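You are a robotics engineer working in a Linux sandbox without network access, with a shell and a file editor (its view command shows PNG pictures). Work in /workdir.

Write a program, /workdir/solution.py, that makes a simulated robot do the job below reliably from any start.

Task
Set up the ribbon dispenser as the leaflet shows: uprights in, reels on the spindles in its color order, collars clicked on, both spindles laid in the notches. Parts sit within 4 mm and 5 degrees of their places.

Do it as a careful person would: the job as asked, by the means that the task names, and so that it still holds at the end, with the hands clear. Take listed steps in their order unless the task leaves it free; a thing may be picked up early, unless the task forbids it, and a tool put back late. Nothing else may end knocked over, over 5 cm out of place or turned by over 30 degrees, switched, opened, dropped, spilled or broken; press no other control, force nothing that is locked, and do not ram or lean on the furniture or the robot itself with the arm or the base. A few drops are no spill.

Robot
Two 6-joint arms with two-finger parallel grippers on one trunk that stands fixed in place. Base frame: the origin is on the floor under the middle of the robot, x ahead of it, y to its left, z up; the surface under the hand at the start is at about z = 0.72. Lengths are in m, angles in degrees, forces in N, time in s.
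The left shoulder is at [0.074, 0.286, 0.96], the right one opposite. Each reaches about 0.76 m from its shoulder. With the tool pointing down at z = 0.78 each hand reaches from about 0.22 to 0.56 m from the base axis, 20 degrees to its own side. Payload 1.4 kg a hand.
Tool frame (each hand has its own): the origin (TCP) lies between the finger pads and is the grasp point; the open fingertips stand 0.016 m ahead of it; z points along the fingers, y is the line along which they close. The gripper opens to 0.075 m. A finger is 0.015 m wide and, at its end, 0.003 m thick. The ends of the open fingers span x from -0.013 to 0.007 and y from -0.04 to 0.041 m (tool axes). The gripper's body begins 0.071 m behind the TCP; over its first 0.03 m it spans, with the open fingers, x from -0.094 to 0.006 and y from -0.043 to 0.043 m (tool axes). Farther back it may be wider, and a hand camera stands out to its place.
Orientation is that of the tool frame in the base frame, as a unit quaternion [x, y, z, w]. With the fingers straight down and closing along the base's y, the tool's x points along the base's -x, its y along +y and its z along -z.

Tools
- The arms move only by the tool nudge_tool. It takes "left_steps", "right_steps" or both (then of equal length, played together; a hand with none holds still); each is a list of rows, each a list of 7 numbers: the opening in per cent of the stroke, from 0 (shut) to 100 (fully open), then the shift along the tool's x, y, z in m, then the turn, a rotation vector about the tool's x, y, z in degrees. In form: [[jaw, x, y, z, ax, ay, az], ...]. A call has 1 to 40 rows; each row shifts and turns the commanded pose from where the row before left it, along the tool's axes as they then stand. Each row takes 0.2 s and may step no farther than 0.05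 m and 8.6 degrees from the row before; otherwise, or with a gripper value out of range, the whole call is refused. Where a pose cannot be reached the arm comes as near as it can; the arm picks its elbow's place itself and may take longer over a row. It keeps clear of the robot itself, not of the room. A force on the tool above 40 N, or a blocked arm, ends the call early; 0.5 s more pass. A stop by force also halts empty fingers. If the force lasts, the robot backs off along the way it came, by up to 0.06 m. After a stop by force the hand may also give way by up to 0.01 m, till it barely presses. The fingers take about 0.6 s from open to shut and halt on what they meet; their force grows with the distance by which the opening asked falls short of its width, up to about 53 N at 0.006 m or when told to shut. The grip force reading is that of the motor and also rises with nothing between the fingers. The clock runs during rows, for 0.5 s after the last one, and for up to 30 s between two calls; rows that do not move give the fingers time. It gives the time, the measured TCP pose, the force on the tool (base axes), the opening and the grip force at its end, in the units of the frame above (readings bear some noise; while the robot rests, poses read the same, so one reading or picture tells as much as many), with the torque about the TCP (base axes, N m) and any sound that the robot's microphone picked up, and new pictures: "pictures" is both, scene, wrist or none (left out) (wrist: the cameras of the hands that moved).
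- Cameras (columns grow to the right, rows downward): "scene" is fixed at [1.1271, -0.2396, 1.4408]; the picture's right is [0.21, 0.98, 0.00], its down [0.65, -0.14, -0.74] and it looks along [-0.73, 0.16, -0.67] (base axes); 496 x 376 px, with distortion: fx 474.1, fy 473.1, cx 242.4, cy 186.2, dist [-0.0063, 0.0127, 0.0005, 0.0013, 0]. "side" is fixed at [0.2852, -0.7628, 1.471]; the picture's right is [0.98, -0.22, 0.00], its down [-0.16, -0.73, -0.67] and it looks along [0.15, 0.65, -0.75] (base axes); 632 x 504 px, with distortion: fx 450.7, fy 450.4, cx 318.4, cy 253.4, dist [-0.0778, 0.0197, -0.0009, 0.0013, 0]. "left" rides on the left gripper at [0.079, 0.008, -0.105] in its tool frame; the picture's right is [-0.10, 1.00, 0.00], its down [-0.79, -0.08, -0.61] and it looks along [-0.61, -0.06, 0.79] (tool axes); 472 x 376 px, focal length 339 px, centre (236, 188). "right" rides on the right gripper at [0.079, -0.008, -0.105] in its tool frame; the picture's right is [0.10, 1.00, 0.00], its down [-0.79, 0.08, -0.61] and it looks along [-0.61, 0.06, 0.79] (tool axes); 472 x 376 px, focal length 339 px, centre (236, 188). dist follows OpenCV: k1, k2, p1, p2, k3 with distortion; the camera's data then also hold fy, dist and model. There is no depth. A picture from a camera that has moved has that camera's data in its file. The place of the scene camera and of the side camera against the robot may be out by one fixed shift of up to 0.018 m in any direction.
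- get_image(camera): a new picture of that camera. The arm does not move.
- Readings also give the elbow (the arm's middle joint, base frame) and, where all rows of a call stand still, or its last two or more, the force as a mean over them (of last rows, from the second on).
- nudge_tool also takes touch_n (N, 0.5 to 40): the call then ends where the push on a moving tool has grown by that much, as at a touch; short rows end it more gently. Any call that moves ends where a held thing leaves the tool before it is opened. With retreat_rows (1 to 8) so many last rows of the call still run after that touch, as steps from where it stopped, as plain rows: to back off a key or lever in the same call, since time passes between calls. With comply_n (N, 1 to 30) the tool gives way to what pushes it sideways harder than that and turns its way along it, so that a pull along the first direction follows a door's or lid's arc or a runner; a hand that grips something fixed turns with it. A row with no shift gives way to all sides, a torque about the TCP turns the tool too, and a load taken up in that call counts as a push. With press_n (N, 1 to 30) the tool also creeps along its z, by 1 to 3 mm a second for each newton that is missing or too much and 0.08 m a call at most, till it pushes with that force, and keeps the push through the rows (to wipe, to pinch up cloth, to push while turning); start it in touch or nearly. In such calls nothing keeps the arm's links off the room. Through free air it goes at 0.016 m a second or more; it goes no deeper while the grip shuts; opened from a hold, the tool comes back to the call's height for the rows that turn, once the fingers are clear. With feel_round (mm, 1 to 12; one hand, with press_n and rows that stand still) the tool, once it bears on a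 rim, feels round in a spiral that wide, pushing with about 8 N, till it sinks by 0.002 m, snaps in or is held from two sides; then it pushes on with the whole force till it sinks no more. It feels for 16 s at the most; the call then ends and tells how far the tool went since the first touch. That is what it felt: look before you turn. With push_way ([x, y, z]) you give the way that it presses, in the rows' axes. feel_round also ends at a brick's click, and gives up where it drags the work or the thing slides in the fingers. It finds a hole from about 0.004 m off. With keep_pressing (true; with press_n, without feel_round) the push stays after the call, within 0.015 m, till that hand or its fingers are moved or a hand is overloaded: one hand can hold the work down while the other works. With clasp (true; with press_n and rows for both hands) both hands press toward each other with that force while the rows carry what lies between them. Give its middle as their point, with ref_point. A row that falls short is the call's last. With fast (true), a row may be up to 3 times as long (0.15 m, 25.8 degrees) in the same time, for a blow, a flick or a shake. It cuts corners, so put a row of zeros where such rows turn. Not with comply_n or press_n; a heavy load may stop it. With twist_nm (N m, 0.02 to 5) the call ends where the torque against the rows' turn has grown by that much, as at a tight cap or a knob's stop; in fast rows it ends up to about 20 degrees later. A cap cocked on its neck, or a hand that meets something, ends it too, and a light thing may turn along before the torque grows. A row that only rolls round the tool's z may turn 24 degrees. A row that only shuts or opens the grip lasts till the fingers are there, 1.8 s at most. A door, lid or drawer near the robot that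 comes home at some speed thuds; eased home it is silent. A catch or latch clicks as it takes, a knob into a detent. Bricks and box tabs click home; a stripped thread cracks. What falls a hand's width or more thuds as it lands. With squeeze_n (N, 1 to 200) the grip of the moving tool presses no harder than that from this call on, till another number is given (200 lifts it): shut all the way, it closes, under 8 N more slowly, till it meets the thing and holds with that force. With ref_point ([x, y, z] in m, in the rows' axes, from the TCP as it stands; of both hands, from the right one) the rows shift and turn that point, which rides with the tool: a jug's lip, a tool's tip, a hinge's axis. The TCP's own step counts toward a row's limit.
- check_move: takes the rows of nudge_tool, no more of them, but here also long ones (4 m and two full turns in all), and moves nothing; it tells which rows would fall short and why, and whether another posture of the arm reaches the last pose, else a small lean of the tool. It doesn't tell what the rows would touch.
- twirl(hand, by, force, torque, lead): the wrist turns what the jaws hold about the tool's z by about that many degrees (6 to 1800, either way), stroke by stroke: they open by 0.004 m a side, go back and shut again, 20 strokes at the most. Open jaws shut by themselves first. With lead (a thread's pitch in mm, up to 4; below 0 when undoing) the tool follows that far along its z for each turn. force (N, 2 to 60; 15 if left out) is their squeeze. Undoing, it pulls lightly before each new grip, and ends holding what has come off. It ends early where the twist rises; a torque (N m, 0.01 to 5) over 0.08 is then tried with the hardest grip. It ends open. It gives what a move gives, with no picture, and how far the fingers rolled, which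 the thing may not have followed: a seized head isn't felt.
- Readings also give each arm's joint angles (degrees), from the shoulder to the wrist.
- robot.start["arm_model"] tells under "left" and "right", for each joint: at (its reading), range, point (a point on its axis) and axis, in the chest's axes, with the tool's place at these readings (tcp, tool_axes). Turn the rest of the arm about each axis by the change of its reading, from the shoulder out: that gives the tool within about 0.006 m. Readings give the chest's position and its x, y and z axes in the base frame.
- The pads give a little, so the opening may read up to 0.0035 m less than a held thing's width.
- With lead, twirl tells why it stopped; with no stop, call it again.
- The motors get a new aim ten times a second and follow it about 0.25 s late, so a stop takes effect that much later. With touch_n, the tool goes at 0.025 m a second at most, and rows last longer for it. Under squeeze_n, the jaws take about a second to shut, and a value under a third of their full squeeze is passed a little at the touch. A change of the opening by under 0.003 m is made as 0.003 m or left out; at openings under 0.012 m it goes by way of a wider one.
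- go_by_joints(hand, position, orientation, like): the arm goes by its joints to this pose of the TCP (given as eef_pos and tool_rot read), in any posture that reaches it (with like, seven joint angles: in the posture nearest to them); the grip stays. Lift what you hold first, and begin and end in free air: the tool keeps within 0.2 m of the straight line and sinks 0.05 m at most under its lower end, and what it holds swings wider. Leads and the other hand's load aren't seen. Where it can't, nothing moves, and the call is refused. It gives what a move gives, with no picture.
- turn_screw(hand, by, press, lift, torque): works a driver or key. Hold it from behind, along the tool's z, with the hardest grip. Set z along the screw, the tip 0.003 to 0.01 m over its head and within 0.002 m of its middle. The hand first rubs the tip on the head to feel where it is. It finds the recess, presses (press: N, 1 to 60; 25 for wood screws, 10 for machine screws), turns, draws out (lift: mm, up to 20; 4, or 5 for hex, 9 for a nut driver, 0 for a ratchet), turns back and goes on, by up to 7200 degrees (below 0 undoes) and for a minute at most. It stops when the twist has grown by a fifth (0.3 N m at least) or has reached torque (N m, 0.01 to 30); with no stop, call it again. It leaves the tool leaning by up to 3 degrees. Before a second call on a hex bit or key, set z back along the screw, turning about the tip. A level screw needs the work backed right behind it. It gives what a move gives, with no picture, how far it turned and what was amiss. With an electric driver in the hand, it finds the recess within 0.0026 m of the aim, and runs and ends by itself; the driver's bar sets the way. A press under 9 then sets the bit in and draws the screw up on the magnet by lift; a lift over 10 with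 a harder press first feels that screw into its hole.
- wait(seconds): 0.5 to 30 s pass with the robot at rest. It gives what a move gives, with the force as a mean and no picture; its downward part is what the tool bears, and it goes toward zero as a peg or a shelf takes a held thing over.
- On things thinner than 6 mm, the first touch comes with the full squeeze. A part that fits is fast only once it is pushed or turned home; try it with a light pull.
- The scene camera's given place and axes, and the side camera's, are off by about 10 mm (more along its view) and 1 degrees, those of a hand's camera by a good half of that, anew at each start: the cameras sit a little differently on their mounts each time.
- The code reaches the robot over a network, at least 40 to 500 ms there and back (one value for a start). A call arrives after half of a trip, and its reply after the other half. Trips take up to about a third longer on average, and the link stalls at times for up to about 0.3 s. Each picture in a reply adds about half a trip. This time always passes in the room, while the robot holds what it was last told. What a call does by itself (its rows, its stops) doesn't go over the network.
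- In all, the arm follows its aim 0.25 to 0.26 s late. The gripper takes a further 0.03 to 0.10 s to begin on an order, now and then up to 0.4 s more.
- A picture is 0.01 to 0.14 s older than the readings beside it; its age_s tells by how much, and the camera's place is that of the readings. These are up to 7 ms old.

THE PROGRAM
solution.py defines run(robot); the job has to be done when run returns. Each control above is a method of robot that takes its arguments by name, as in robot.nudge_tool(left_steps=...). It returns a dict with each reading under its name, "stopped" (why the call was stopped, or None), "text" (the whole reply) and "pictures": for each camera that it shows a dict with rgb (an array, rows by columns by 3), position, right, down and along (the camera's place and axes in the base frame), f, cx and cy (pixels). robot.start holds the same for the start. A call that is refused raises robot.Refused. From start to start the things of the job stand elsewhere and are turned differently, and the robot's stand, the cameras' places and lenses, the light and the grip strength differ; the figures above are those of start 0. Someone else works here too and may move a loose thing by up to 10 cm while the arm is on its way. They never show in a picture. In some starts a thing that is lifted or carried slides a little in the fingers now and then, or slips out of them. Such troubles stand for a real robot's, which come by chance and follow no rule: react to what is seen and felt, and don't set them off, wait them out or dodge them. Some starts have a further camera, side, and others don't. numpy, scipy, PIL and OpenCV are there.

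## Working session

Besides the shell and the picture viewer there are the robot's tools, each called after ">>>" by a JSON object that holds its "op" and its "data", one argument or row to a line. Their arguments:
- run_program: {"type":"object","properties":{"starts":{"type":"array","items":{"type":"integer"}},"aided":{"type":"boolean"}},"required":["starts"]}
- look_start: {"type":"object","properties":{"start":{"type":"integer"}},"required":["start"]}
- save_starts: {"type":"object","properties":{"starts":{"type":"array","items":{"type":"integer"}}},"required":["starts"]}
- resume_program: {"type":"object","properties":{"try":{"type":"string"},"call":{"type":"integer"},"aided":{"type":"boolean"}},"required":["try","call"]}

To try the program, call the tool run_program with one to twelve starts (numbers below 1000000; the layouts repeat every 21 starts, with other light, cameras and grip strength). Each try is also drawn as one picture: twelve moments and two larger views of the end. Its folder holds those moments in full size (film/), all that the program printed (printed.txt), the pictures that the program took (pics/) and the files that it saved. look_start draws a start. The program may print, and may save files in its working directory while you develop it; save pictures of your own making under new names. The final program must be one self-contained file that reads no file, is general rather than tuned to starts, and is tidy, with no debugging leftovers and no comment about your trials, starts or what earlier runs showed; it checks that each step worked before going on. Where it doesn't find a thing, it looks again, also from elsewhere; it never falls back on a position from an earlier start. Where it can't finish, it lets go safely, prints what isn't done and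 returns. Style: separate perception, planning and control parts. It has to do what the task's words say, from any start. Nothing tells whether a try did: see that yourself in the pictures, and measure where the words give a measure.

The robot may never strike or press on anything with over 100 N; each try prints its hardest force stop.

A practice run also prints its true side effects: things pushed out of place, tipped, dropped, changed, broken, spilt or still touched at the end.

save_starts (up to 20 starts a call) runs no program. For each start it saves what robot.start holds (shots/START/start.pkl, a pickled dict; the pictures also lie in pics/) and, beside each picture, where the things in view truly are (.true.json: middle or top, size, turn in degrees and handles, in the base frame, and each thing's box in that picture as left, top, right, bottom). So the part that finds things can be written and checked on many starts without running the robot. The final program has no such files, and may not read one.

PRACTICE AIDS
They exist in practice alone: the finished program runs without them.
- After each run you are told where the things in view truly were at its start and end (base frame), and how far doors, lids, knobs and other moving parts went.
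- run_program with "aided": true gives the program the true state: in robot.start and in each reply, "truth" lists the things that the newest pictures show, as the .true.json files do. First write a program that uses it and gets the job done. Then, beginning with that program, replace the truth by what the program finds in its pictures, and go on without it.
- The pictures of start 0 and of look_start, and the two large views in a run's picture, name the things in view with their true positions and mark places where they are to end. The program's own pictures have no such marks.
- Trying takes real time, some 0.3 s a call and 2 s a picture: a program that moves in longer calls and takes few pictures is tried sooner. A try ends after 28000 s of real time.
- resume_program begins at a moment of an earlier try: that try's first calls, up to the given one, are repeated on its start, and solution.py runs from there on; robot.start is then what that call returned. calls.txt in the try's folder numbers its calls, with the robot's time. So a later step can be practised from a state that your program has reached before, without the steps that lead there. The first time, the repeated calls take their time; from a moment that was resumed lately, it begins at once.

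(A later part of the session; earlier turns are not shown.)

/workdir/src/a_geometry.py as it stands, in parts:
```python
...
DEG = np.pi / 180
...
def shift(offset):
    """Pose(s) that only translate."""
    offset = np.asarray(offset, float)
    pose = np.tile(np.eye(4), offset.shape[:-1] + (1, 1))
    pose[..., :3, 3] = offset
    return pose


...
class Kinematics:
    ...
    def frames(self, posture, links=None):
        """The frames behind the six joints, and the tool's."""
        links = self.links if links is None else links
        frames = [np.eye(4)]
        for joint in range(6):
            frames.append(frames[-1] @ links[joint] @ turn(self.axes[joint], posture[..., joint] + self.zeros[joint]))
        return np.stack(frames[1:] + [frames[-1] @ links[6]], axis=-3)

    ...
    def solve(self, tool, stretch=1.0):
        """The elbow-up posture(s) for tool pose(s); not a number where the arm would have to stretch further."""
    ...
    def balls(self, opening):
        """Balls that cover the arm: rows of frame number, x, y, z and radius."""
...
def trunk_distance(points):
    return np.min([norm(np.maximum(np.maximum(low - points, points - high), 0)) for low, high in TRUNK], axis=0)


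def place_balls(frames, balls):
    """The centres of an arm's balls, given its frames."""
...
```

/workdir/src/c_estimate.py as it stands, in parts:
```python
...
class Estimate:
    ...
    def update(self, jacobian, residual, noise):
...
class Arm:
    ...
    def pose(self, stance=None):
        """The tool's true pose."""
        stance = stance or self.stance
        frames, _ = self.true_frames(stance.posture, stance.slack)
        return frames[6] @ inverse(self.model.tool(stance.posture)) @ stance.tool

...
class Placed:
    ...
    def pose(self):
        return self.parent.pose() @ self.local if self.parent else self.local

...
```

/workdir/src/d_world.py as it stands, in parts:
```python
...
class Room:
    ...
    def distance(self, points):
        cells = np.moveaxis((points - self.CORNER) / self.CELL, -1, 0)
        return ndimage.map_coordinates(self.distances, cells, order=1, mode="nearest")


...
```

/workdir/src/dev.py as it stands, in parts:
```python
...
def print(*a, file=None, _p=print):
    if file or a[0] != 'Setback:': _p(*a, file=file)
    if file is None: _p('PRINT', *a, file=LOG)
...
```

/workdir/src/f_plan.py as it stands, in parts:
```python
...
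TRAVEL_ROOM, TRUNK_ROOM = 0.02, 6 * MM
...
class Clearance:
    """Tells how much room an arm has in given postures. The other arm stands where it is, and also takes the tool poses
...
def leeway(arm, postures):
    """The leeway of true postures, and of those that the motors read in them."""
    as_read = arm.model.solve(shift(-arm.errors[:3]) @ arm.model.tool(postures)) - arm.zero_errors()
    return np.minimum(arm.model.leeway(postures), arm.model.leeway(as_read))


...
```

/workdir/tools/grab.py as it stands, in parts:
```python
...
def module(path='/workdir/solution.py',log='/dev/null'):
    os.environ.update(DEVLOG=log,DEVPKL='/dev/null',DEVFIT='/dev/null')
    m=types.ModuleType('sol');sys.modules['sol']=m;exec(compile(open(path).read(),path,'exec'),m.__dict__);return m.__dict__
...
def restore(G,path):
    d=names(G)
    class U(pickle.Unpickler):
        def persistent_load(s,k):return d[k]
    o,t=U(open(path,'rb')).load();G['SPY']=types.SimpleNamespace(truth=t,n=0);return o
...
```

```bash
cd /workdir && cat src/g_control.py src/h_work.py src/i_job.py
```

```text
# ======================================================================================================================
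# Control
# ======================================================================================================================

class Hand:
    """Drives one arm and its gripper. Poses are true ones; trim is what the command adds to them against friction."""

    STIFFNESS, FRICTION = np.array([85, 85, 85, 11, 11, 11]), np.array([0, 0, 0, 0.25, 0.25, 0.25])
    LONGEST_LAG = 0.088

    def __init__(self, robot, world, arm):
        self.robot, self.world, self.arm = robot, world, arm
        self.command, self.opening, self.trim = arm.stance.tool, STROKE, np.eye(4)
        self.snaps = 0

    def hold_still(self):
        """Make the present pose the commanded one, so that the command is known."""
        tool, posture = self.arm.stance.tool, self.arm.stance.posture
        self.world.read(self.robot.go_by_joints(hand=self.arm.hand, position=tool[:3, 3].tolist(),
                                                orientation=Rotation.from_matrix(tool[:3, :3]).as_quat().tolist(),
                                                like=np.insert(posture / DEG, 2, 0).tolist()))
        self.command = tool

    def send(self, poses, look=False, **options):
        """Command one pose a row, as the motors would read it; returns the hand camera's view if it is to look."""
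        rows = []
        for pose in poses + poses[-1:] * look:
            step, self.command = twist_between(self.command, pose), pose
            rows.append([100 * self.opening / STROKE] + (step / spread(1 / MM, 1)).tolist())
        for first in range(0, len(rows), 40):
            pictures = "wrist" if look and first + 40 >= len(rows) else "none"
            reply = self.robot.nudge_tool(**{self.arm.hand + "_steps": rows[first:first + 40]}, pictures=pictures, **options)
            views = self.world.read(reply)
            self.snaps += any(line.startswith("heard") and ("snap" in line or "click" in line)
                              for line in reply["text"].splitlines())
            if reply["stopped"] or "out of reach" in reply["text"]:
                self.command, self.trim = self.arm.stance.tool, np.eye(4)
                raise Failure(f"the {self.arm.hand} hand was stopped" if reply["stopped"] else "a pose was out of reach")
            self.check_grip()
        return views[0] if look else None

    def grips(self, thing):
        return abs(self.arm.stance.opening - thing.grip.width + 1.5 * MM) < 4.5 * MM

    def check_grip(self):
        for thing in self.world.on(self.arm):
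            if not self.grips(thing):
                raise Failure(f"the {thing.name} is not between the fingers")

    def follow(self, path, step, look):
        """Go along a dense path of poses, gently off and on, by at most `step` a row."""
        turned = np.arccos(np.clip((np.sum(path[1:, :3, :3] * path[:-1, :3, :3], axis=(1, 2)) - 1) / 2, -1, 1))
        effort = np.maximum(norm(np.diff(path[:, :3, 3], axis=0)), turned * 0.27) / step
        effort = np.r_[0, np.cumsum(effort + 1e-9)]
        count = np.arange(int(effort[-1]) + (3 if effort[-1] > 1 else 1)) + 1
        speeds = np.minimum(np.minimum(count / 2, count[::-1] / 3), 1)
        poses = []
        for place in np.interp(np.cumsum(speeds) / speeds.sum() * effort[-1], effort, np.arange(len(path))):
            index = min(int(place), len(path) - 2)
            poses.append(path[index] @ from_twist((place - index) * twist_between(path[index], path[index + 1])))
        return self.send(poses, look)

    def travel(self, tool, opening=None, look=False):
        """Go to a pose by a way that touches nothing."""
        model, opening = self.arm.model, self.opening if opening is None else opening
        route = plan_route(self.world, self.arm, model.solve(tool, np.inf), max(opening, self.arm.stance.opening))
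        postures = np.concatenate([np.linspace(a, b, 30) for a, b in zip(route, route[1:])])
        first = np.nan_to_num(model.solve(self.command) - route[0])
        postures += np.linspace(first, self.arm.reading_for(tool) - route[-1], len(postures))
        self.opening, self.trim = opening, np.eye(4)
        return self.follow(np.r_[[self.command], model.tool(postures)], 0.03, look)

    def command_for(self, tool, force=None):
        """The command that holds the tool at a pose while it pushes with a force."""
        posture = self.arm.reading_for(tool @ self.trim, self.arm.stance.slack)
        if force is not None:
            frames = self.arm.model.frames(posture)
            axes = np.einsum("jab,jb->ja", frames[:6, :3, :3], self.arm.model.axes)
            torques = np.cross(axes, transform(frames[6], 0.01 * Z) - frames[:6, :3, 3]) @ force
            posture = posture + (torques - self.FRICTION * np.tanh(torques / 0.3)) / self.STIFFNESS
        return self.arm.model.tool(posture)

    def glide(self, tool, step=0.012, look=False, force=None):
        """Go straight to a pose."""
        return self.follow(np.array([self.command, self.command_for(tool, force)]), step, look)

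    def learn(self, tool, point):
        """Trim the command by what a point of the tool lacks of its place in a pose; returns how much that was."""
        lever = shift(point)
        error = twist_between(self.arm.pose() @ lever, tool @ lever)
        trim = twist_between(lever, self.trim @ lever) + 0.55 * error
        self.trim = lever @ from_twist(np.clip(trim, -spread(16, 4), spread(16, 4))) @ inverse(lever)
        return norm(error[:3])

    def settle(self, tool, point=0 * Z, tolerance=1 * MM, tries=10):
        """Go straight to a pose, and correct till a point of the tool is in its place; the tolerance grows by and by."""
        for attempt in range(tries):
            self.glide(tool, 0.008)
            lack = self.learn(tool, point)
            if lack < tolerance * (1 + attempt / 8):
                return
            if attempt >= 2 and lack > 0.012:
                raise Failure(f"the {self.arm.hand} hand does not get to its place")

    def press(self, tool, force):
        """Push straight down toward a pose, and trim the command by how far the tool has strayed sideways; returns
        how far that was. A push that needs more than LONGEST_LAG of the soft arm is eased off to that at once."""
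        peak = self.command_for(tool, -force * Z)
        lag = norm((peak - self.command_for(tool))[:3, 3])
        eased = self.command_for(tool, -force * Z * self.LONGEST_LAG / max(lag, self.LONGEST_LAG))
        self.follow(np.array([self.command, peak, eased]), 0.007, False)
        return self.learn(shift((self.arm.pose() - tool)[2, 3] * Z) @ tool, 0 * Z)

    def set_opening(self, opening, squeeze=200, look=False):
        self.opening = opening
        return self.send([self.command] * 2, look, squeeze_n=squeeze)

    def back_off(self, tool):
        """Go straight to a pose, if it is within reach."""
        if leeway(self.arm, self.arm.model.solve(tool)) > -3 * DEG:
            self.trim = np.eye(4)
            self.glide(tool)

    def park(self):
        if norm((self.arm.stance.posture - PARKED) * JOINT_LEVERS) > 0.04:
            self.travel(self.arm.model.tool(PARKED))


# ======================================================================================================================
# Control: looking round
# ======================================================================================================================

class Lookout:
    """Moves the cameras, to find parts and to make sure of them."""

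    def __init__(self, robot, world, hands):
        self.robot, self.world, self.hands = robot, world, hands

    def make_room_for(self, arm):
        """Park the other arm; if this one is in its way, it goes first."""
        try:
            self.hands[self.world.other(arm)].park()
        except NoWay:
            self.hands[arm].park()
            self.hands[self.world.other(arm)].park()

    def park_both(self):
        lower = min(self.world.arms, key=lambda arm: arm.pose()[2, 3])
        self.make_room_for(lower)
        self.hands[lower].park()

    def picture(self, camera):
        return self.world.read(self.robot.get_image(camera=camera))[0]

    def look_at(self, arm, point, distance, things=(), elevation=30 * DEG, across=0 * Z, ahead=()):
        """Have a free hand's camera look at a point; returns its view, or the scene camera's if it finds no place."""
        tool = plan_look(self.world, arm, point, distance, elevation, across, things, ahead)
        try:
            return self.picture("scene") if tool is None else self.hands[arm].travel(tool, STROKE, look=True)
        except NoWay:
            return self.picture("scene")

    def look_round(self, points, distance, things=(), elevation=60 * DEG, across=0 * Z):
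        """Views of some points from both hands, first from the nearer one."""
        for arm in sorted(self.world.arms, key=lambda arm: norm(points - arm.model.root).min()):
            self.make_room_for(arm)
            for point in points[norm((points - arm.model.root)[:, :2]) < 0.75]:
                view = self.look_at(arm, point, distance, things, elevation, across)
                self.world.watch(view, *things)
                yield view

    def survey(self):
        """Look over the whole table, and find the kit and what else stands there."""
        world = self.world
        self.park_both()
        fixed, views = [self.picture(name) for name in world.fixed_cameras], []
        for arm, hand in self.hands.items():
            views += [hand.travel(arm.model.tool(posture), look=True) for posture in SURVEY]
            hand.park()
        calibrate(world, views + fixed)
        overview = Overview(world, views + fixed)
        self.find_lost(overview, but=SPINDLE)
        world.place_rack()
        base = world.all("base")[0]
        world.room.set_bare(overview.bare_table(), None if base.lost else base.middle())
        self.find_lost(overview)
        self.search()
        world.room.set_work_area(np.array([thing.middle() for thing in world.kit]))

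    def find_lost(self, overview, but=None):
        for thing in self.world.lost():
            if thing.shape is not but:
                overview.find(thing, [(goal.seat, goal.play, goal.parent) for goal in free_seats(self.world, thing)])

    def search(self):
        """Find the lost parts: near where they were last, else anywhere on the table."""
        for thing in self.world.lost():
            if thing.lost and thing.last_seen is not None:
                spot = np.r_[thing.last_seen[:2], TABLE]
                self.find_lost(Overview(self.world, list(self.look_round(spot + [0.05 * X, -0.05 * X], 0.36))))
        for distance, elevation in ((0.34, 70 * DEG), (0.42, 40 * DEG)):
            if self.world.lost():
                self.find_lost(Overview(self.world, list(self.look_round(SEARCH_POINTS, distance, (), elevation))))
        if self.world.lost():
            raise Failure("cannot find the " + ", the ".join(thing.name for thing in self.world.lost()))

    def make_sure_of(self, thing):
        """Look at a part till it shows where it is supposed to be; if it does not, it is lost."""
        thing.confirmed = False
        distance, across = 0.22 + thing.shape.radius, thing.pose()[:3, 2] * [1, 1, 0]
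        for elevation in (35 * DEG, 65 * DEG)[::1 if thing.parent else -1]:
            if any(thing.confirmed for _ in self.look_round(thing.middle()[None], distance, [thing], elevation, across)):
                return
        thing.lose()

    def clear_doubts(self):
        """Make sure of all parts that have not shown where they should have. What is on a spindle stays on it."""
        for thing in self.world.kit:
            doubted = thing.doubted() and thing.parent not in self.world.all("spindle")
            if thing.known() and (doubted or not thing.confirmed):
                self.make_sure_of(thing)
        self.search()


# ======================================================================================================================
# Control: handling parts
# ======================================================================================================================

class Worker:
    """Picks parts up and puts them in place."""

    def __init__(self, robot):
        self.world = World(robot.start)
        self.hands = {arm: Hand(robot, self.world, arm) for arm in self.world.arms}
        self.lookout = Lookout(robot, self.world, self.hands)

    def approach(self, move):
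        """Bring a hand up to a part, and see on the way that the part is still there."""
        thing, hand, watch, planned = move.thing, self.hands[move.arm], self.world.watch, move.tool()
        self.lookout.make_room_for(move.arm)
        from_afar = watch(hand.travel(way_out(planned, 0.06), move.grip.opening(GRASP_GAP), look=True), thing)
        seen = watch(hand.glide(way_out(planned, 0.035), look=True), thing)
        if (from_afar if seen is None else seen) is False or norm(move.tool()[:3, 3] - planned[:3, 3]) > 8 * MM:
            thing.confirmed = False
            raise Failure(f"the {thing.name} is not where it was")
        hand.learn(way_out(planned, 0.035), 0 * Z)
        hand.settle(way_out(move.tool(), 0.02), tries=1)

    def drag(self, move):
        """Slide a disc over the table, with the shut fingertips in its bore. If it does not show afterwards, it may be
        wedged on them, and is shed just over the table."""
        disc, hand = move.thing, self.hands[move.arm]
        self.approach(move)
        hand.settle(shift(8 * MM * Z) @ move.tool(), tolerance=1.5 * MM)
        hand.press(move.tool(), 3)
        start, way = move.tool(), (move.goal.pose() - disc.pose())[:3, 3]
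        disc.place(move.goal.pose(), spread([8, 8, 0.1], 0.1))
        for share in np.linspace(0, 1, 2 + int(norm(way) / 0.02))[1:]:
            hand.press(shift(share * way) @ start, 3)
        hand.glide(shift(0.012 * Z + way) @ start)
        if self.world.watch(hand.glide(way_out(shift(way) @ start, 0.06), look=True), disc) is False:
            hand.settle(shift(5 * MM * Z + way) @ start, tolerance=3 * MM)
            hand.set_opening(2 * REEL_BORE)
            hand.glide(way_out(shift(way) @ start, 0.06))

    def pick(self, move):
        thing, arm, hand = move.thing, move.arm, self.hands[move.arm]
        self.approach(move)
        hand.settle(way_out(move.tool(), 0.008), tries=1)
        hand.settle(move.tool(), tolerance=1.3 * MM)
        hand.set_opening(0.0, move.grip.squeeze)
        thing.grip = move.grip
        offset = twist_between(arm.pose(), move.tool()) * [1, 0, 1, 0, 1, 0]
        lift = 0.04 + 0.02 * (thing.parent is not None)
        thing.place(from_twist(offset) @ inverse(move.grasp), spread(0.3, 0.4), arm)
        thing.loosen(slack_about(thing, arm.pose(), [1.2, 0, 1.2], [0, 1.5, 0]))
        thing.loosen(np.diag(spread([0, 0, 3], 0) ** 2) * (thing.grips is SPINDLE.grips))
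        self.world.shake(thing)
        hand.check_grip()
        self.world.watch(hand.glide(shift(lift * Z) @ arm.pose(), 0.008, look=True), thing)

    def rate_goal(self, thing, goal):
        return rate_grasps(self.world, thing.parent, thing, goal, thing.grip, inverse(thing.local)[None], strict=False)[0]

    def carry(self, thing, goal):
        """Carry a held part to just over its goal. Returns the tool's pose as a function of the part's height."""
        hand, scores = self.hands[thing.parent], self.rate_goal(thing, goal)
        if not np.isfinite(scores.max()):
            raise Failure(f"the {thing.name} cannot be put in its place as it is held")
        symmetry = thing.shape.symmetries[scores.argmax()]

        def tool(height):
            return shift(height * Z) @ goal.pose() @ symmetry @ inverse(thing.local)

        view = hand.travel(tool(goal.entry + 0.02), look=True)
        self.world.shake(thing)
        self.world.watch(view, goal.parent, thing)
        hand.learn(tool(goal.entry + 0.02), thing.local[:3, 3])
        return tool

    def release(self, thing, goal):
        """Open the fingers and draw back; returns the hand's view from there."""
        arm, hand = thing.parent, self.hands[thing.parent]
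        thing.place(goal.seat, goal.play, goal.parent)
        self.world.shake(thing)
        hand.set_opening(thing.grip.opening(goal.gap))
        hand.trim = np.eye(4)
        return hand.glide(way_out(arm.pose(), 0.06), look=True)

    def set_down(self, thing, goal):
        hand, tool = self.hands[thing.parent], self.carry(thing, goal)
        hand.settle(tool(6 * MM), tries=1)
        hand.glide(tool(-1 * MM), 0.004)
        view = self.release(thing, goal)
        thing.loosen(table_slack(thing, 2, 2))
        self.world.watch(view, thing)

    def lower(self, thing, goal, tool, floor):
        """Push a held part gently down for as long as it sinks; tells whether it got down to a height, the floor."""
        heights, sway = [np.inf] * 4 + [goal.height_of(thing)], goal.pose()[:3, :3] @ goal.sway * (floor > 0)
        ways = itertools.cycle([-sway, sway, np.cross(Z, sway), np.cross(sway, Z)])
        while floor < heights[-1] < heights[-5 if sway.any() else -2] - 1 * MM:
            aside = shift(next(ways) * min(len(heights) / 5, 2))
            self.hands[thing.parent].glide(aside @ tool(heights[-1] - 4 * MM), 0.003, force=-2.8 * Z)
            heights.append(goal.height_of(thing))
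        return heights[-1] <= floor

    def enter(self, thing, goal):
        """Carry a held part to its goal and get it started there, with the other hand's camera looking on from the
        side. Returns the tool's pose as a function of the part's height."""
        arm, hand, helper = thing.parent, self.hands[thing.parent], self.world.other(thing.parent)
        hold, tool = thing.local, self.carry(thing, goal)
        mouth = transform(goal.pose(), goal.lead) + (goal.entry + 0.03) * Z
        depth = max(mouth[2] - TABLE - 0.1, 0)
        view = self.lookout.look_at(helper, mouth - 0.7 * depth * Z, 0.24 + 0.9 * depth, [goal.parent, thing],
                                    across=unit(np.cross(arm.pose()[:3, 1], Z)), ahead=[tool(0), way_out(tool(0), 0.06)])
        for attempt in range(6):
            self.world.watch(view, goal.parent, thing)
            if any(other.doubted() for other in self.world.kit if goal.parent.rests_on(other) and other.parent is None):
                raise Failure(f"the {goal.parent.name} is not where it was")
            if norm(twist_between(hold, thing.local) / spread(14, 20)) > 1 or (attempt and thing.doubted()):
                raise Failure(f"the {thing.name} has slid in the fingers")
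            aside = turn(Z, 2.4 * attempt) @ shift(0.4 * max(attempt - 1, 0) * MM * X) @ turn(Z, -2.4 * attempt)
            hand.settle(aside @ tool(goal.entry + 4 * MM), transform(thing.local, goal.lead), goal.tolerance)
            hand.glide(aside @ tool(goal.entry - 3 * MM), 0.003)
            hand.glide(aside @ tool(goal.entry - 4 * MM), 0.003, force=-1.7 * Z)
            if self.lower(thing, goal, lambda height: aside @ tool(height), goal.entry - goal.started):
                return tool
            self.world.watch(hand.glide(tool(goal.entry + 0.014), 0.006, look=True), goal.parent, thing)
            view = self.lookout.picture(helper.hand)
        raise Failure(f"the {thing.name} does not go in")

    def insert(self, thing, goal):
        """Put a held part in its goal, press it home and see how it sits there."""
        arm, hand = thing.parent, self.hands[thing.parent]
        tool = self.enter(thing, goal)
        hand.press(tool(0), min(goal.force, 2.5))
        if goal.force:
            self.lower(thing, goal, tool, -0.03)
            hand.press(tool(min(goal.height_of(thing), 0)), goal.force)
            hand.glide(tool(goal.height_of(thing)))
        self.world.watch(self.release(thing, goal), goal.parent, thing)
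        self.world.watch(self.lookout.picture(self.world.other(arm).hand), goal.parent, thing)

    def push(self, move):
        """Push a collar down its spindle, harder and harder, till it is heard to snap or the spindle begins to lean."""
        collar, hand, snaps = move.thing, self.hands[move.arm], self.snaps()
        self.approach(move)
        hand.settle(shift(4 * MM * Z) @ move.tool())
        for force in (3, 6, 10, 14, 17, 20, 23, 26, 29):
            if hand.press(move.tool(), force) > 7 * MM or self.snaps() > snaps:
                break
        hand.trim = np.eye(4)
        hand.glide(shift(2 * MM * Z) @ move.tool(), 0.007)
        hand.set_opening(collar.grip.opening(GRASP_GAP))
        self.world.watch(hand.glide(way_out(move.tool(), 0.05), look=True), collar)

    def snaps(self):
        return sum(hand.snaps for hand in self.hands.values())

    def free_hands(self):
        """After a failure, take the hands away from the work, and put down what they still hold."""
        for arm, hand in self.hands.items():
            for thing in self.world.on(arm):
                if not hand.grips(thing):
                    thing.lose()
        for arm, hand in self.hands.items():
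            for thing in self.world.on(arm):
                hand.back_off(shift(0.03 * Z) @ arm.pose())
                self.lookout.make_room_for(arm)
                for place in stopovers(self.world, thing):
                    if np.isfinite(self.rate_goal(thing, place).max()):
                        return (self.insert if place.parent else self.set_down)(thing, place)
                raise Failure(f"there is no place to put the {thing.name} down")
        for arm, hand in self.hands.items():
            if hand.opening == 0:
                hand.set_opening(min(arm.stance.opening + 0.015, STROKE))
                hand.back_off(way_out(arm.pose(), 0.05))

    def make(self, move):
        if move.grip not in move.thing.grips:
            return self.drag(move)
        self.pick(move)
        return (self.insert if move.goal.parent else self.set_down)(move.thing, move.goal)

    def bring(self, thing, goal=None):
        """Get a part into its goal and see it sit there, or (None) within easy reach; try again after failures."""
        failures = []
        for _ in range(14):
            try:
                self.free_hands()
                self.lookout.clear_doubts()
                if goal.holds(thing) if goal else thing not in hard_to_reach(self.world):
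                    return
                self.make(plan_move(self.world, thing, goal, len(failures)))
            except Failure as failure:
                failures.append(str(failure))
                print("Setback:", failure)
                if failures.count(failures[-1]) >= 4:
                    raise
        raise Failure(f"the {thing.name} does not come to sit in its place")

    def click_on(self, collar, goal):
        """Put a collar on its spindle, and push it till it has been heard to snap."""
        snaps = self.snaps()
        for failures in range(6):
            self.bring(collar, goal)
            try:
                if self.snaps() == snaps:
                    self.push(plan_push(self.world, collar, failures))
            except Failure as failure:
                print("Setback:", failure)
            if self.snaps() > snaps:
                return
        raise Failure("a collar does not click")


# ======================================================================================================================
# The job
# ======================================================================================================================

def put_uprights_in(worker, _):
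    world = worker.world
    for thing in hard_to_reach(world):
        worker.bring(thing)
    base, uprights = world.all("base")[0], sorted(world.all("upright"), key=lambda upright: upright.middle()[0])
    for goal in sorted((slot_goal(base, end) for end in (1, -1)), key=lambda goal: goal.pose()[1, 3] - goal.pose()[0, 3]):
        worker.bring(max(uprights, key=lambda upright: (goal.holds(upright), upright.parent is None)), goal)


def put_reels_on(worker, spindles):
    world = worker.world
    for spindle, colours in zip(spindles, COLOUR_ORDER):
        if spindle.parent is None:
            worker.bring(spindle, min(free_seats(world, spindle), key=lambda goal: goal.pose()[0, 3]))
        for level, colour in enumerate(colours):
            worker.bring(world.reels[colour], rod_goal(spindle, level))


def click_collars_on(worker, spindles):
    for spindle, collar in zip(spindles, worker.world.all("collar")):
        worker.click_on(collar, collar_goal(spindle))
        spindle.grips = [FULL_SPINDLE_GRIP]


def lay_spindles_in(worker, spindles):
    """Lay both spindles in, then make sure that laying the second has left the first in its place."""
    for spindle, row in 2 * list(zip(spindles, (1, -1))):
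        spindle.confirmed = False
        worker.bring(spindle, notch_goal(worker.world.all("base")[0], row))


STAGES = {"uprights in": put_uprights_in, "reels on the spindles": put_reels_on,
          "collars clicked on": click_collars_on, "spindles laid in the notches": lay_spindles_in}


def run(robot):
    worker, left_to_do = Worker(robot), list(STAGES)
    try:
        for hand in worker.hands.values():
            hand.hold_still()
        worker.lookout.survey()
        spindles = sorted(worker.world.all("spindle"), key=lambda spindle: spindle.middle()[0])
        for name, stage in STAGES.items():
            stage(worker, spindles)
            left_to_do.remove(name)
    except Failure as failure:
        print(f"Stopped, because {failure}. Not done: {'; '.join(left_to_do)}.")
    for withdraw in (worker.free_hands, worker.lookout.park_both):
        try:
            withdraw()
        except Failure as failure:
            print(f"Could not withdraw, because {failure}.")
    if not left_to_do:
        print("The dispenser is set up.")
```

```bash
cd /workdir && cat tools/t30.py && (time python3 tools/t30.py /tmp/g/nw114.pkl /tmp/g/nw93.pkl) 2>&1 | tail -20
```

```text
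from grab import *
import time
G=module();globals().update({k:v for k,v in G.items() if k not in('print','__name__')})
def why(c,q):
    ce,r=place_balls(c.model.frames(q),c.balls),c.balls[:,4];o={}
    m=c.balls[:,0]>=2
    o['room']=(c.room.distance(ce)-r)[m].min();o['table']=(ce[:,2]-TABLE-r)[m].min();o['other']=((cdist(ce,c.other[0])-c.other[1]).min(1)-r)[m].min()
    o['all']=c(q[None])[0];return {k:round(v*1e3) for k,v in o.items()}
for p in sys.argv[1:]:
    w,arm,goal,op=restore(G,p);c=Clearance(w,arm,op);s=arm.model.solve(arm.pose())
    print(p,s/DEG,why(c,s),goal/DEG,why(c,goal),'other',w.other(arm).stance.posture/DEG)
    t=time.time()
    try:r=plan_route(w,arm,goal,op);print(len(r),'len %.2f'%norm(np.diff(r,axis=0)*JOINT_LEVERS).sum(),'%.1fs'%(time.time()-t))
    except NoWay:print('none %.1fs'%(time.time()-t))
/tmp/g/nw114.pkl [-38.8  15.7 139.7   5.8  75.5 -36.3] {'room': 6, 'table': 33, 'other': 588, 'all': 6} [ 42.9  33.7 112.9   9.3  89.2  -1.9] {'room': 291, 'table': 28, 'other': 334, 'all': 24} other [-22.8  -9.8  86.8  74.6  93.6   5.8]
none 4.8s
/tmp/g/nw93.pkl [-38.8  15.4 139.5   6.1  75.7 -36.2] {'room': 6, 'table': 34, 'other': 587, 'all': 6} [ 42.9  33.7 112.9   9.   89.3  -1.9] {'room': 292, 'table': 28, 'other': 333, 'all': 19} other [-23.6 -10.2  87.1  74.6  93.3   5.5]
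none 5.6s

real	0m11.155s
user	0m10.927s
sys	0m0.087s
```

```bash
cd /workdir && cat > tools/t51.py <<'E'
from grab import *
G=module();globals().update({k:v for k,v in G.items() if k not in('print','__name__')})
w,arm,goal,op=restore(G,sys.argv[1]);c=Clearance(w,arm,op);s=arm.model.solve(arm.pose())
def parts(q):
    ce,r=place_balls(c.model.frames(q),c.balls),c.balls[:,4];m=c.balls[:,0]>=2
    d=(c.room.distance(ce)-r);d[~m]=9;i=d.argmin()
    ar=place_balls(c.model.frames(q-c.zero_errors),c.balls);t=(trunk_distance(ar)-TRUNK_ROOM-r)[m].min()
    return 'room %.0f ball %s at %s trunk %.0f all %.0f lee %.0f'%(d[i]*1e3,c.balls[i],ce[i],t*1e3,c(q[None])[0]*1e3,leeway(arm,q[None])[0]/DEG)
print(arm.pose()[:3,3],arm.pose()[:3,2])
for h in (0,.01,.02,.04,.09,.15):print(h,parts(arm.model.solve(shift(h*Z)@arm.pose())))
for a in (2,5,10,20,40):print('j1',a,parts(s+np.array([a,0,0,0,0,0])*DEG))
E
python3 tools/t51.py /tmp/g/nw114.pkl | cat
```

```text
[ 0.3 -0.5  0.8] [ 0.4 -0.  -0.9]
0 room 6 ball [ 3.  -0.1  0.   0.1  0. ] at [ 0.3 -0.5  1. ] trunk 15 all 6 lee 24
0.01 room 6 ball [ 3.  -0.1  0.   0.1  0. ] at [ 0.3 -0.5  1. ] trunk 16 all 6 lee 25
0.02 room 6 ball [ 3.  -0.1  0.   0.1  0. ] at [ 0.3 -0.5  1. ] trunk 18 all 6 lee 26
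0.04 room 7 ball [ 3.  -0.1  0.   0.1  0. ] at [ 0.3 -0.5  1. ] trunk 28 all 7 lee 27
0.09 room 12 ball [ 6.  -0.1  0.  -0.1  0. ] at [ 0.3 -0.4  1. ] trunk 68 all 12 lee 34
0.15 room 14 ball [ 6.  -0.1  0.  -0.1  0. ] at [ 0.3 -0.4  1. ] trunk 119 all 14 lee 44
j1 2 room -1 ball [ 3.  -0.1  0.   0.1  0. ] at [ 0.3 -0.5  1. ] trunk 14 all -1 lee 24
j1 5 room -11 ball [ 3.  -0.1  0.   0.1  0. ] at [ 0.3 -0.5  1. ] trunk 13 all -11 lee 24
j1 10 room -26 ball [ 3.  -0.1  0.   0.1  0. ] at [ 0.4 -0.5  1. ] trunk 18 all -26 lee 24
j1 20 room -40 ball [ 3.  -0.1  0.   0.1  0. ] at [ 0.4 -0.4  1. ] trunk 38 all -40 lee 24
j1 40 room 73 ball [ 3.  -0.1  0.   0.1  0. ] at [ 0.4 -0.3  1. ] trunk 74 all 8 lee 25
```

```bash
cd /workdir && cat src/d_world.py
```

```text
# ======================================================================================================================
# Perception: what is known of the room
# ======================================================================================================================

class Room:
    """The space that is taken by whatever stands on the table and is not of the kit. Where the table has not been seen
    to be bare, the space over it counts as taken up to the height TALLEST. The work area is that in which the kit was
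    laid out."""

    CELL, TALLEST, NEAREST_EDGE, FARTHEST_EDGE = 0.01, 0.29, 0.24, 0.35
    CORNER = np.array([-0.1, -0.85, TABLE])
    CELLS = (115, 171, 50)

    def __init__(self):
        self.points = self.CORNER + self.CELL * np.stack(np.indices(self.CELLS, np.float32), axis=-1)
        self.floor = self.points[:, :, 0]
        self.work_area = np.zeros(self.CELLS[:2], np.uint8)
        self.set_bare(np.zeros(self.CELLS[:2], bool))

    def set_bare(self, bare, base=None):
        """Take in where the table is bare. What is as wide as a leaflet behind the base is the kit's, and leans back."""
        ahead, aside = self.floor[..., 0], self.floor[0, :, 1]
        edge = np.where(bare, ahead, np.inf).min(axis=0)
        covered = ~bare & (ahead > np.where(edge < self.FARTHEST_EDGE, edge, 0).clip(min=self.NEAREST_EDGE))
        heights = covered * self.TALLEST
        if base is not None:
            fronts = ndimage.grey_opening(np.where(covered & (ahead > base[0]), ahead, 2).min(axis=0), 25)
            behind = np.abs(aside - base[1]).argmin()
            runs, _ = ndimage.label(np.abs(fronts - fronts[behind]) < 0.035)
            leaflet = runs == runs[behind]
            if abs(leaflet.sum() * self.CELL - LEAFLET_WIDTH) < 0.07:
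                heights[:, leaflet] = np.clip((ahead - fronts + self.CELL) * LEAFLET_SLOPE, 0, self.TALLEST)[:, leaflet]
        taken = self.points[..., 2] - TABLE + 1e-6 < heights[..., None]
        depth = np.where(taken, 0.5 - ndimage.distance_transform_edt(taken), ndimage.distance_transform_edt(~taken) - 0.5)
        self.bare, self.distances = ndimage.binary_closing(bare, np.ones((1, 25))) & (heights == 0), depth * self.CELL

    def set_work_area(self, points):
        cells = np.rint((points - self.CORNER)[:, 1::-1] / self.CELL).astype(np.int32)
        cv2.fillConvexPoly(self.work_area, cv2.convexHull(cells), 1)

    def distance(self, points):
        cells = np.moveaxis((points - self.CORNER) / self.CELL, -1, 0)
        return ndimage.map_coordinates(self.distances, cells, order=1, mode="nearest")


class World:
    """The arms, the cameras and the parts, kept up to date from readings and pictures."""

    # The share of a part's edges that may be found by chance, and that which has to be found for it to count as seen:
    # in a hand that feels it, and elsewhere.
    CHANCE_SHARE, HELD_SHARE = 0.42, 0.52
    LEAST_SHARE = {"reel": 0.62, "base": 0.62, "stand": 0.6, "upright": 0.5, "collar": 0.55, "spindle": 0.55}

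    def __init__(self, start):
        self.estimate = Estimate()
        self.arms = [Arm(hand, start, self.estimate) for hand in HANDS]
        self.fixed_cameras = {name: Placed(self.estimate, given_pose(picture), spread(12, 1.2))
                              for name, picture in start["pictures"].items() if name not in HANDS}
        self.room, self.table_tones = Room(), {}
        shapes = (BASE, STAND, STAND, UPRIGHT, UPRIGHT, COLLAR, COLLAR, SPINDLE, SPINDLE)
        self.reels = {colour: Thing(self.estimate, colour + " reel", WHITE_REEL if colour == "white" else REEL)
                      for colour in LABEL_TINTS}
        self.kit = list(self.reels.values()) + [Thing(self.estimate, shape.kind, shape) for shape in shapes]
        self.rack = Thing(self.estimate, "rack", RACK)

    @property
    def things(self):
        """All whose places are known."""
        return [thing for thing in self.kit + [self.rack] if thing.known()]

    def all(self, kind):
        return [thing for thing in self.kit if thing.shape.kind == kind]

    def lost(self):
        return [thing for thing in self.kit if thing.lost]

    def on(self, parent):
        return [thing for thing in self.kit if thing.parent is parent and not thing.lost]

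    def reels_on(self, spindle):
        return sorted((thing for thing in self.on(spindle) if thing.shape.kind == "reel"), key=lambda reel: reel.local[2, 3])

    def place_rack(self):
        """Uprights that stand side by side stand in their rack."""
        first, second = self.all("upright")
        if first.known() and second.known() and abs(norm(first.middle() - second.middle()) - RACK_PITCH) < 0.01:
            self.rack.place(shift((second.middle() - first.middle()) / 2 - RACK_FLOOR * Z) @ first.pose(), spread(1, 1))

    def other(self, arm):
        return self.arms[arm is self.arms[0]]

    def read(self, reply):
        """Take in a reply's readings; returns its pictures as views."""
        if "left_eef_pos" in reply:
            for arm in self.arms:
                arm.read(reply)
        cameras = {**self.fixed_cameras, **dict(zip(HANDS, self.arms))}
        return [View(picture, cameras[name], self.arms) for name, picture in (reply.get("pictures") or {}).items()]

    def screens(self, eye, point, radius, but=()):
        """The solids, of the trunk and of the parts, that may stand between an eye and a ball."""
        sight, solids = point - eye, [[box(*corners) for corners in TRUNK]]
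        for thing in self.things:
            way = thing.middle() - eye
            along = np.clip(way @ sight / (sight @ sight), 0, 1)
            if thing not in but and norm(way - along * sight) < thing.shape.radius + along * radius:
                solids.append(thing.solids())
        return np.concatenate(solids)

    def fit(self, view, thing, slack=0.0):
        """Fit a part to a view, near where it is expected; slack is a covariance by which it may have moved."""
        pose, camera = thing.pose(), view.pose()
        jacobian = adjoint(inverse(pose)) @ (thing.jacobian() - view.jacobian())
        screens = self.screens(camera[:3, 3], thing.middle(), thing.shape.radius, [thing]) @ camera
        cov = jacobian @ self.estimate.cov @ jacobian.T + slack
        return EdgeFit(view, thing.shape, inverse(camera) @ pose, cov, screens), jacobian

    def take_fit(self, reel, fit):
        """Update from a fit of a reel that was made without regard to where the reel was expected."""
        step, noise = fit.measurement()
        residual = twist_between(inverse(fit.view.pose()) @ reel.pose(), fit.prior @ from_twist(step))
        jacobian = adjoint(inverse(reel.pose())) @ (reel.jacobian() - fit.view.jacobian())
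        noise = noise + np.diag(spread(1, [1, 1, 90]) ** 2)
        if residual @ np.linalg.solve(jacobian @ self.estimate.cov @ jacobian.T + noise, residual) < 6 ** 2:
            self.estimate.update(jacobian, residual, noise)

    def recall(self, view):
        """Get ready to work on an earlier view, in which its arm had another drift."""
        if view.stance:
            view.camera.fade_drift(0.2)

    def likeness(self, view, tone):
        """How much each pixel of a view has a certain tone rather than that of the wood or a stand, from 0 to 1."""
        tones = view.tones - self.table_tones[view.camera]
        odds = {name: np.exp(-0.5 * np.sum(((tones - np.float32(TONES[name][0])) / np.float32(TONES[name][1])) ** 2, axis=2))
                for name in {tone, "table", "base", "stand"}}
        if tone != "stand":
            odds["stand"] *= self.covered(view, self.all("stand"))
        return odds[tone] / (sum(odds.values()) + 0.02)

    def covered(self, view, things, but=()):
        """The pixels of a view that show some parts, as far as their places are known."""
        mask = np.zeros(view.rgb.shape[:2], np.uint8)
        for thing in things:
            points = transform(inverse(view.pose()) @ thing.pose(), thing.shape.fixed_edges[:, :3])
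            if thing.known() and thing not in but and angle_between(points, Z).max() < 70 * DEG:
                cv2.fillConvexPoly(mask, cv2.convexHull(view.project(points).round().astype(np.int32)), 1)
        return cv2.dilate(mask, np.ones((3, 3)))

    def backdrops(self, view, but=()):
        """The pixels of a view that should show the wood of the table or the base, and those that should show a stand,
        but for the given parts and the lost ones."""
        camera, stands = view.pose(), self.covered(view, self.all("stand"))
        free = self.covered(view, self.things, [*but, *self.all("base"), *self.all("stand")]) == 0
        flat = (np.dstack(np.indices(free.shape)[::-1]) - view.centre) / view.focal
        rays = flat @ camera[:3, :2].T + camera[:3, 2]
        spots = camera[:3, 3] + rays * (TABLE - camera[2, 3]) / np.minimum(rays[..., 2:], -1e-3)
        bare = sample(np.uint8(self.room.bare | ~self.room.bare.any()), (spots - Room.CORNER)[..., 1::-1] / Room.CELL,
                      cv2.INTER_NEAREST, cv2.BORDER_CONSTANT)
        return free & (bare > stands), free & (cv2.erode(stands, np.ones((7, 7))) > 0)

    def trace(self, views, spindle, cov):
        """Find a spindle near where it is expected: a full one by its ribbons, a bare one by its stripe, which is
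        cooler than the wood and brighter than a stand."""
        sights = []
        for view in views:
            screens = self.screens(view.pose()[:3, 3], spindle.middle(), SPINDLE.radius, [spindle] + self.on(spindle))
            marks = [(1.4 * self.likeness(view, reel.tone), ribbon_pairs(level))
                     for level, reel in enumerate(self.reels_on(spindle))]
            if not marks:
                images = np.dstack([-view.warmth / 0.15, view.tones[..., 0] / 0.7])
                marks = [(np.where(np.dstack(self.backdrops(view, [spindle])), images, np.nan), stripe_pairs())]
            sights += [(view, *mark, screens) for mark in marks]
        return trace_spindle(sights, spindle.pose(), cov)

    def track(self, view, thing, slacks=()):
        """Update a part from a view. True if it shows there, False if it should but does not, else None. What shows in
        its place on a standing spindle vouches for that too."""
        middle = transform(inverse(view.pose()), thing.middle())
        if angle_between(middle, Z) - np.arcsin(min(1.0, thing.shape.radius / norm(middle))) > 42 * DEG:
            return None
        if lies_bare(thing) or lies_full(thing):
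            method = self.track_ribbons if is_full(thing) else self.track_stripe
            seen = method(view, thing) if slacks and view.stance else None
        else:
            seen = self.track_edges(view, thing, slacks)
        thing.misses += seen is False
        vouches = thing.parent in self.all("spindle") and not lies_full(thing.parent) and norm(thing.local[:2, 3]) < ROD_RADIUS
        for part in [thing, thing.parent][:1 + vouches] if seen else ():
            part.misses, part.confirmed = 0, True
        return seen

    def track_stripe(self, view, spindle):
        """Only a view from the side that shows both ends of a spindle tells where it lies along its axis, and so
        counts as a sighting."""
        ends = transform(spindle.pose(), np.outer([-0.015, SPINDLE_LENGTH + 0.015], Z))
        sight = unit(spindle.middle() - view.pose()[:3, 3])
        whole = view.shows(view.pixels(ends[None])).all() and abs(sight @ spindle.pose()[:3, 2]) < 0.65
        heading = shift(spindle.middle()) @ turn(Z, np.arctan2(*spindle.pose()[[1, 0], 2]))
        pose, share = self.trace([view], spindle, slack_about(spindle, heading, [18 * whole, 12, 0], [0, 0, 8]))
        if share is None or share < self.LEAST_SHARE["spindle"]:
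            return None if share is None or share > self.CHANCE_SHARE else False
        spindle.local = pose
        return True if whole else None

    def track_ribbons(self, view, spindle):
        """In a view from the side, the ribbons tell roughly where a full spindle is, and its edges tell the rest."""
        if abs(unit(spindle.middle() - view.pose()[:3, 3]) @ spindle.pose()[:3, 2]) > 0.8:
            return None
        slacks, slide = self.slacks(spindle), np.diag(spread([0, 0, 25], 0) ** 2) * (spindle.parent in self.arms)
        widest = slacks[0 if spindle.parent is view.camera else -1] + slide
        (_, unmoved), (pose, share) = (self.trace([view], spindle, cov) for cov in (0.2 * slacks[0], widest))
        if share is None or share < self.LEAST_SHARE["spindle"]:
            return None if share is None or share > self.CHANCE_SHARE else False
        if share > (unmoved or 0) + 0.1:
            spindle.correct(twist_between(spindle.pose(), pose))
            spindle.loosen(slacks[0])
        self.track_edges(view, spindle, slacks[:1])
        return True

    def track_edges(self, view, thing, slacks):
        fit, jacobian = self.fit(view, thing)
        if fit.amount < 22:
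            return None
        absent, moved = fit.share < self.CHANCE_SHARE or fit.surprise() > 6, 0.0
        for slack, margin in zip(slacks, (0.1, 0.14, 0.18)):
            expected = fit.surprise() < 4
            if fit.share < 0.85 or not expected:
                wider, _ = self.fit(view, thing, slack)
                if wider.amount >= 22 and wider.share > fit.share + (margin if expected else -0.02):
                    fit, moved = wider, slack
        least = self.HELD_SHARE if thing.parent in self.arms else self.LEAST_SHARE[thing.shape.kind]
        if fit.share < least or fit.surprise() > 6:
            return False if absent else None
        thing.loosen(moved)
        self.estimate.update(jacobian, *fit.measurement())
        return True

    def around(self, *things):
        """The given parts, those that they rest on and those that rest on them."""
        return [other for other in self.things
                if any(other.rests_on(thing) or thing.rests_on(other) for thing in things if thing)]

    def shake(self, spindle):
        """Reels sit loosely on a spindle: after a move they lie anew on it, and it in the one that a hand holds."""
        reels = self.reels_on(spindle)
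        for level, reel in enumerate(reels):
            height = ROD_START + level * REEL_HEIGHT + (level + 1) * 0.4 * MM * lies_full(spindle)
            reel.place(shift(height * Z), spread([2, 2, 1], 0.7), spindle)
            reel.confirmed = True
        if reels and spindle.parent in self.arms:
            spindle.loosen(slack_about(spindle, spindle.parent.pose(), 2, 1.5))

    def slacks(self, thing):
        """The ways in which a part may have moved unseen, from the lesser to the greater."""
        if thing.parent in self.arms:
            return [slack_about(thing, thing.parent.pose(), [mm, 0.2, mm], [0.5, 1.5 * mm, 0.5])
                    for mm in (1.5, 5, 10)[:3 - thing.confirmed]]
        if thing.parent and lies_full(thing.parent):
            return []
        if thing.parent:
            sigmas = [thing.sigmas, 3 * thing.sigmas] + [thing.sigmas + spread(3, 2)] * (not thing.confirmed)
            return [np.diag(np.square(sigma)) for sigma in sigmas]
        return [table_slack(thing, 3, 2), table_slack(thing, 12, 8)]

    def watch(self, view, *subjects):
        """Update the world from a view: first from the parts that serve as landmarks, then from the subjects, what they
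        rest on and what rests on them. Tells whether the last subject showed. A hand's camera sees
        a flat or thin part that it holds edge on, and so can't tell how it lies."""
        eye, watched, sightings = view.pose()[:3, 3], self.around(*subjects), {}
        for thing in sorted(self.things, key=lambda thing: norm(thing.middle() - eye)):
            if thing.shape.kind in ("reel", "base", "stand") and thing.parent is None and thing not in watched:
                self.track(view, thing, [table_slack(thing, 3, 2)])
        for thing in sorted(watched, key=lambda thing: sum(thing.rests_on(other) for other in watched + self.arms)):
            if thing.parent is not view.camera or thing.shape not in (UPRIGHT, SPINDLE) or lies_full(thing):
                sightings[thing] = self.track(view, thing, self.slacks(thing))
        verdicts = [seen for thing, seen in sightings.items() if seen is not None
                    and (thing is subjects[-1] or (thing.parent is subjects[-1] and not lies_full(thing.parent)))]
        return any(verdicts) if verdicts else None


def lies_loose(thing):
    return thing.shape.kind in ("reel", "collar", "spindle") and thing.parent is None


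def is_full(thing):
    return FULL_SPINDLE_GRIP in thing.grips


def lies_full(thing):
    return is_full(thing) and abs(thing.pose()[2, 2]) < 0.7


def lies_bare(thing):
    return thing.grips is SPINDLE.grips and thing.parent is None


def table_poses(thing, point, yaw):
    """The poses in which a part can rest on the table with its middle over a point."""
    if is_full(thing):
        rests = [shift((REEL_RADIUS - REEL_BORE + ROD_RADIUS) * Z) @ turn(Y, np.pi / 2) @ shift(-SPINDLE.middle)]
    elif thing.shape is UPRIGHT:
        rests = [np.eye(4), shift(UPRIGHT_THICKNESS / 2 * Z) @ turn(X, np.pi / 2) @ shift(-UPRIGHT.middle)]
    else:
        rests = [ON_ITS_SIDE if thing.shape is SPINDLE else np.eye(4)]
    return shift([point[0], point[1], TABLE]) @ turn(Z, yaw) @ rests


def slack_about(thing, frame, mm, degrees):
    """The covariance, in a part's frame, of a motion that is given in another frame."""
    lever = adjoint(inverse(thing.pose()) @ frame)
    return lever @ np.diag(spread(mm, degrees) ** 2) @ lever.T


def table_slack(thing, mm, degrees):
    """The covariance of a part that may have slid on the table."""
    return slack_about(thing, shift(thing.middle()), [mm, mm, 0], [0, 0, degrees])
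```

```bash
cd /workdir && ./ed <<'E'
sub('f',"for height in (0.04, 0.09, 0.15, 0.22)]","for height in (0.04, 0.09, 0.15, 0.22, 0.34)]")
E
python3 tools/t30.py /tmp/g/nw*.pkl | grep -v pkl
```

```text
2514 solution.py
none 5.5s
2 len 0.06 0.0s
5 len 0.96 0.9s
5 len 1.29 3.1s
3 len 0.63 3.9s
2 len 0.51 0.1s
none 3.5s
```

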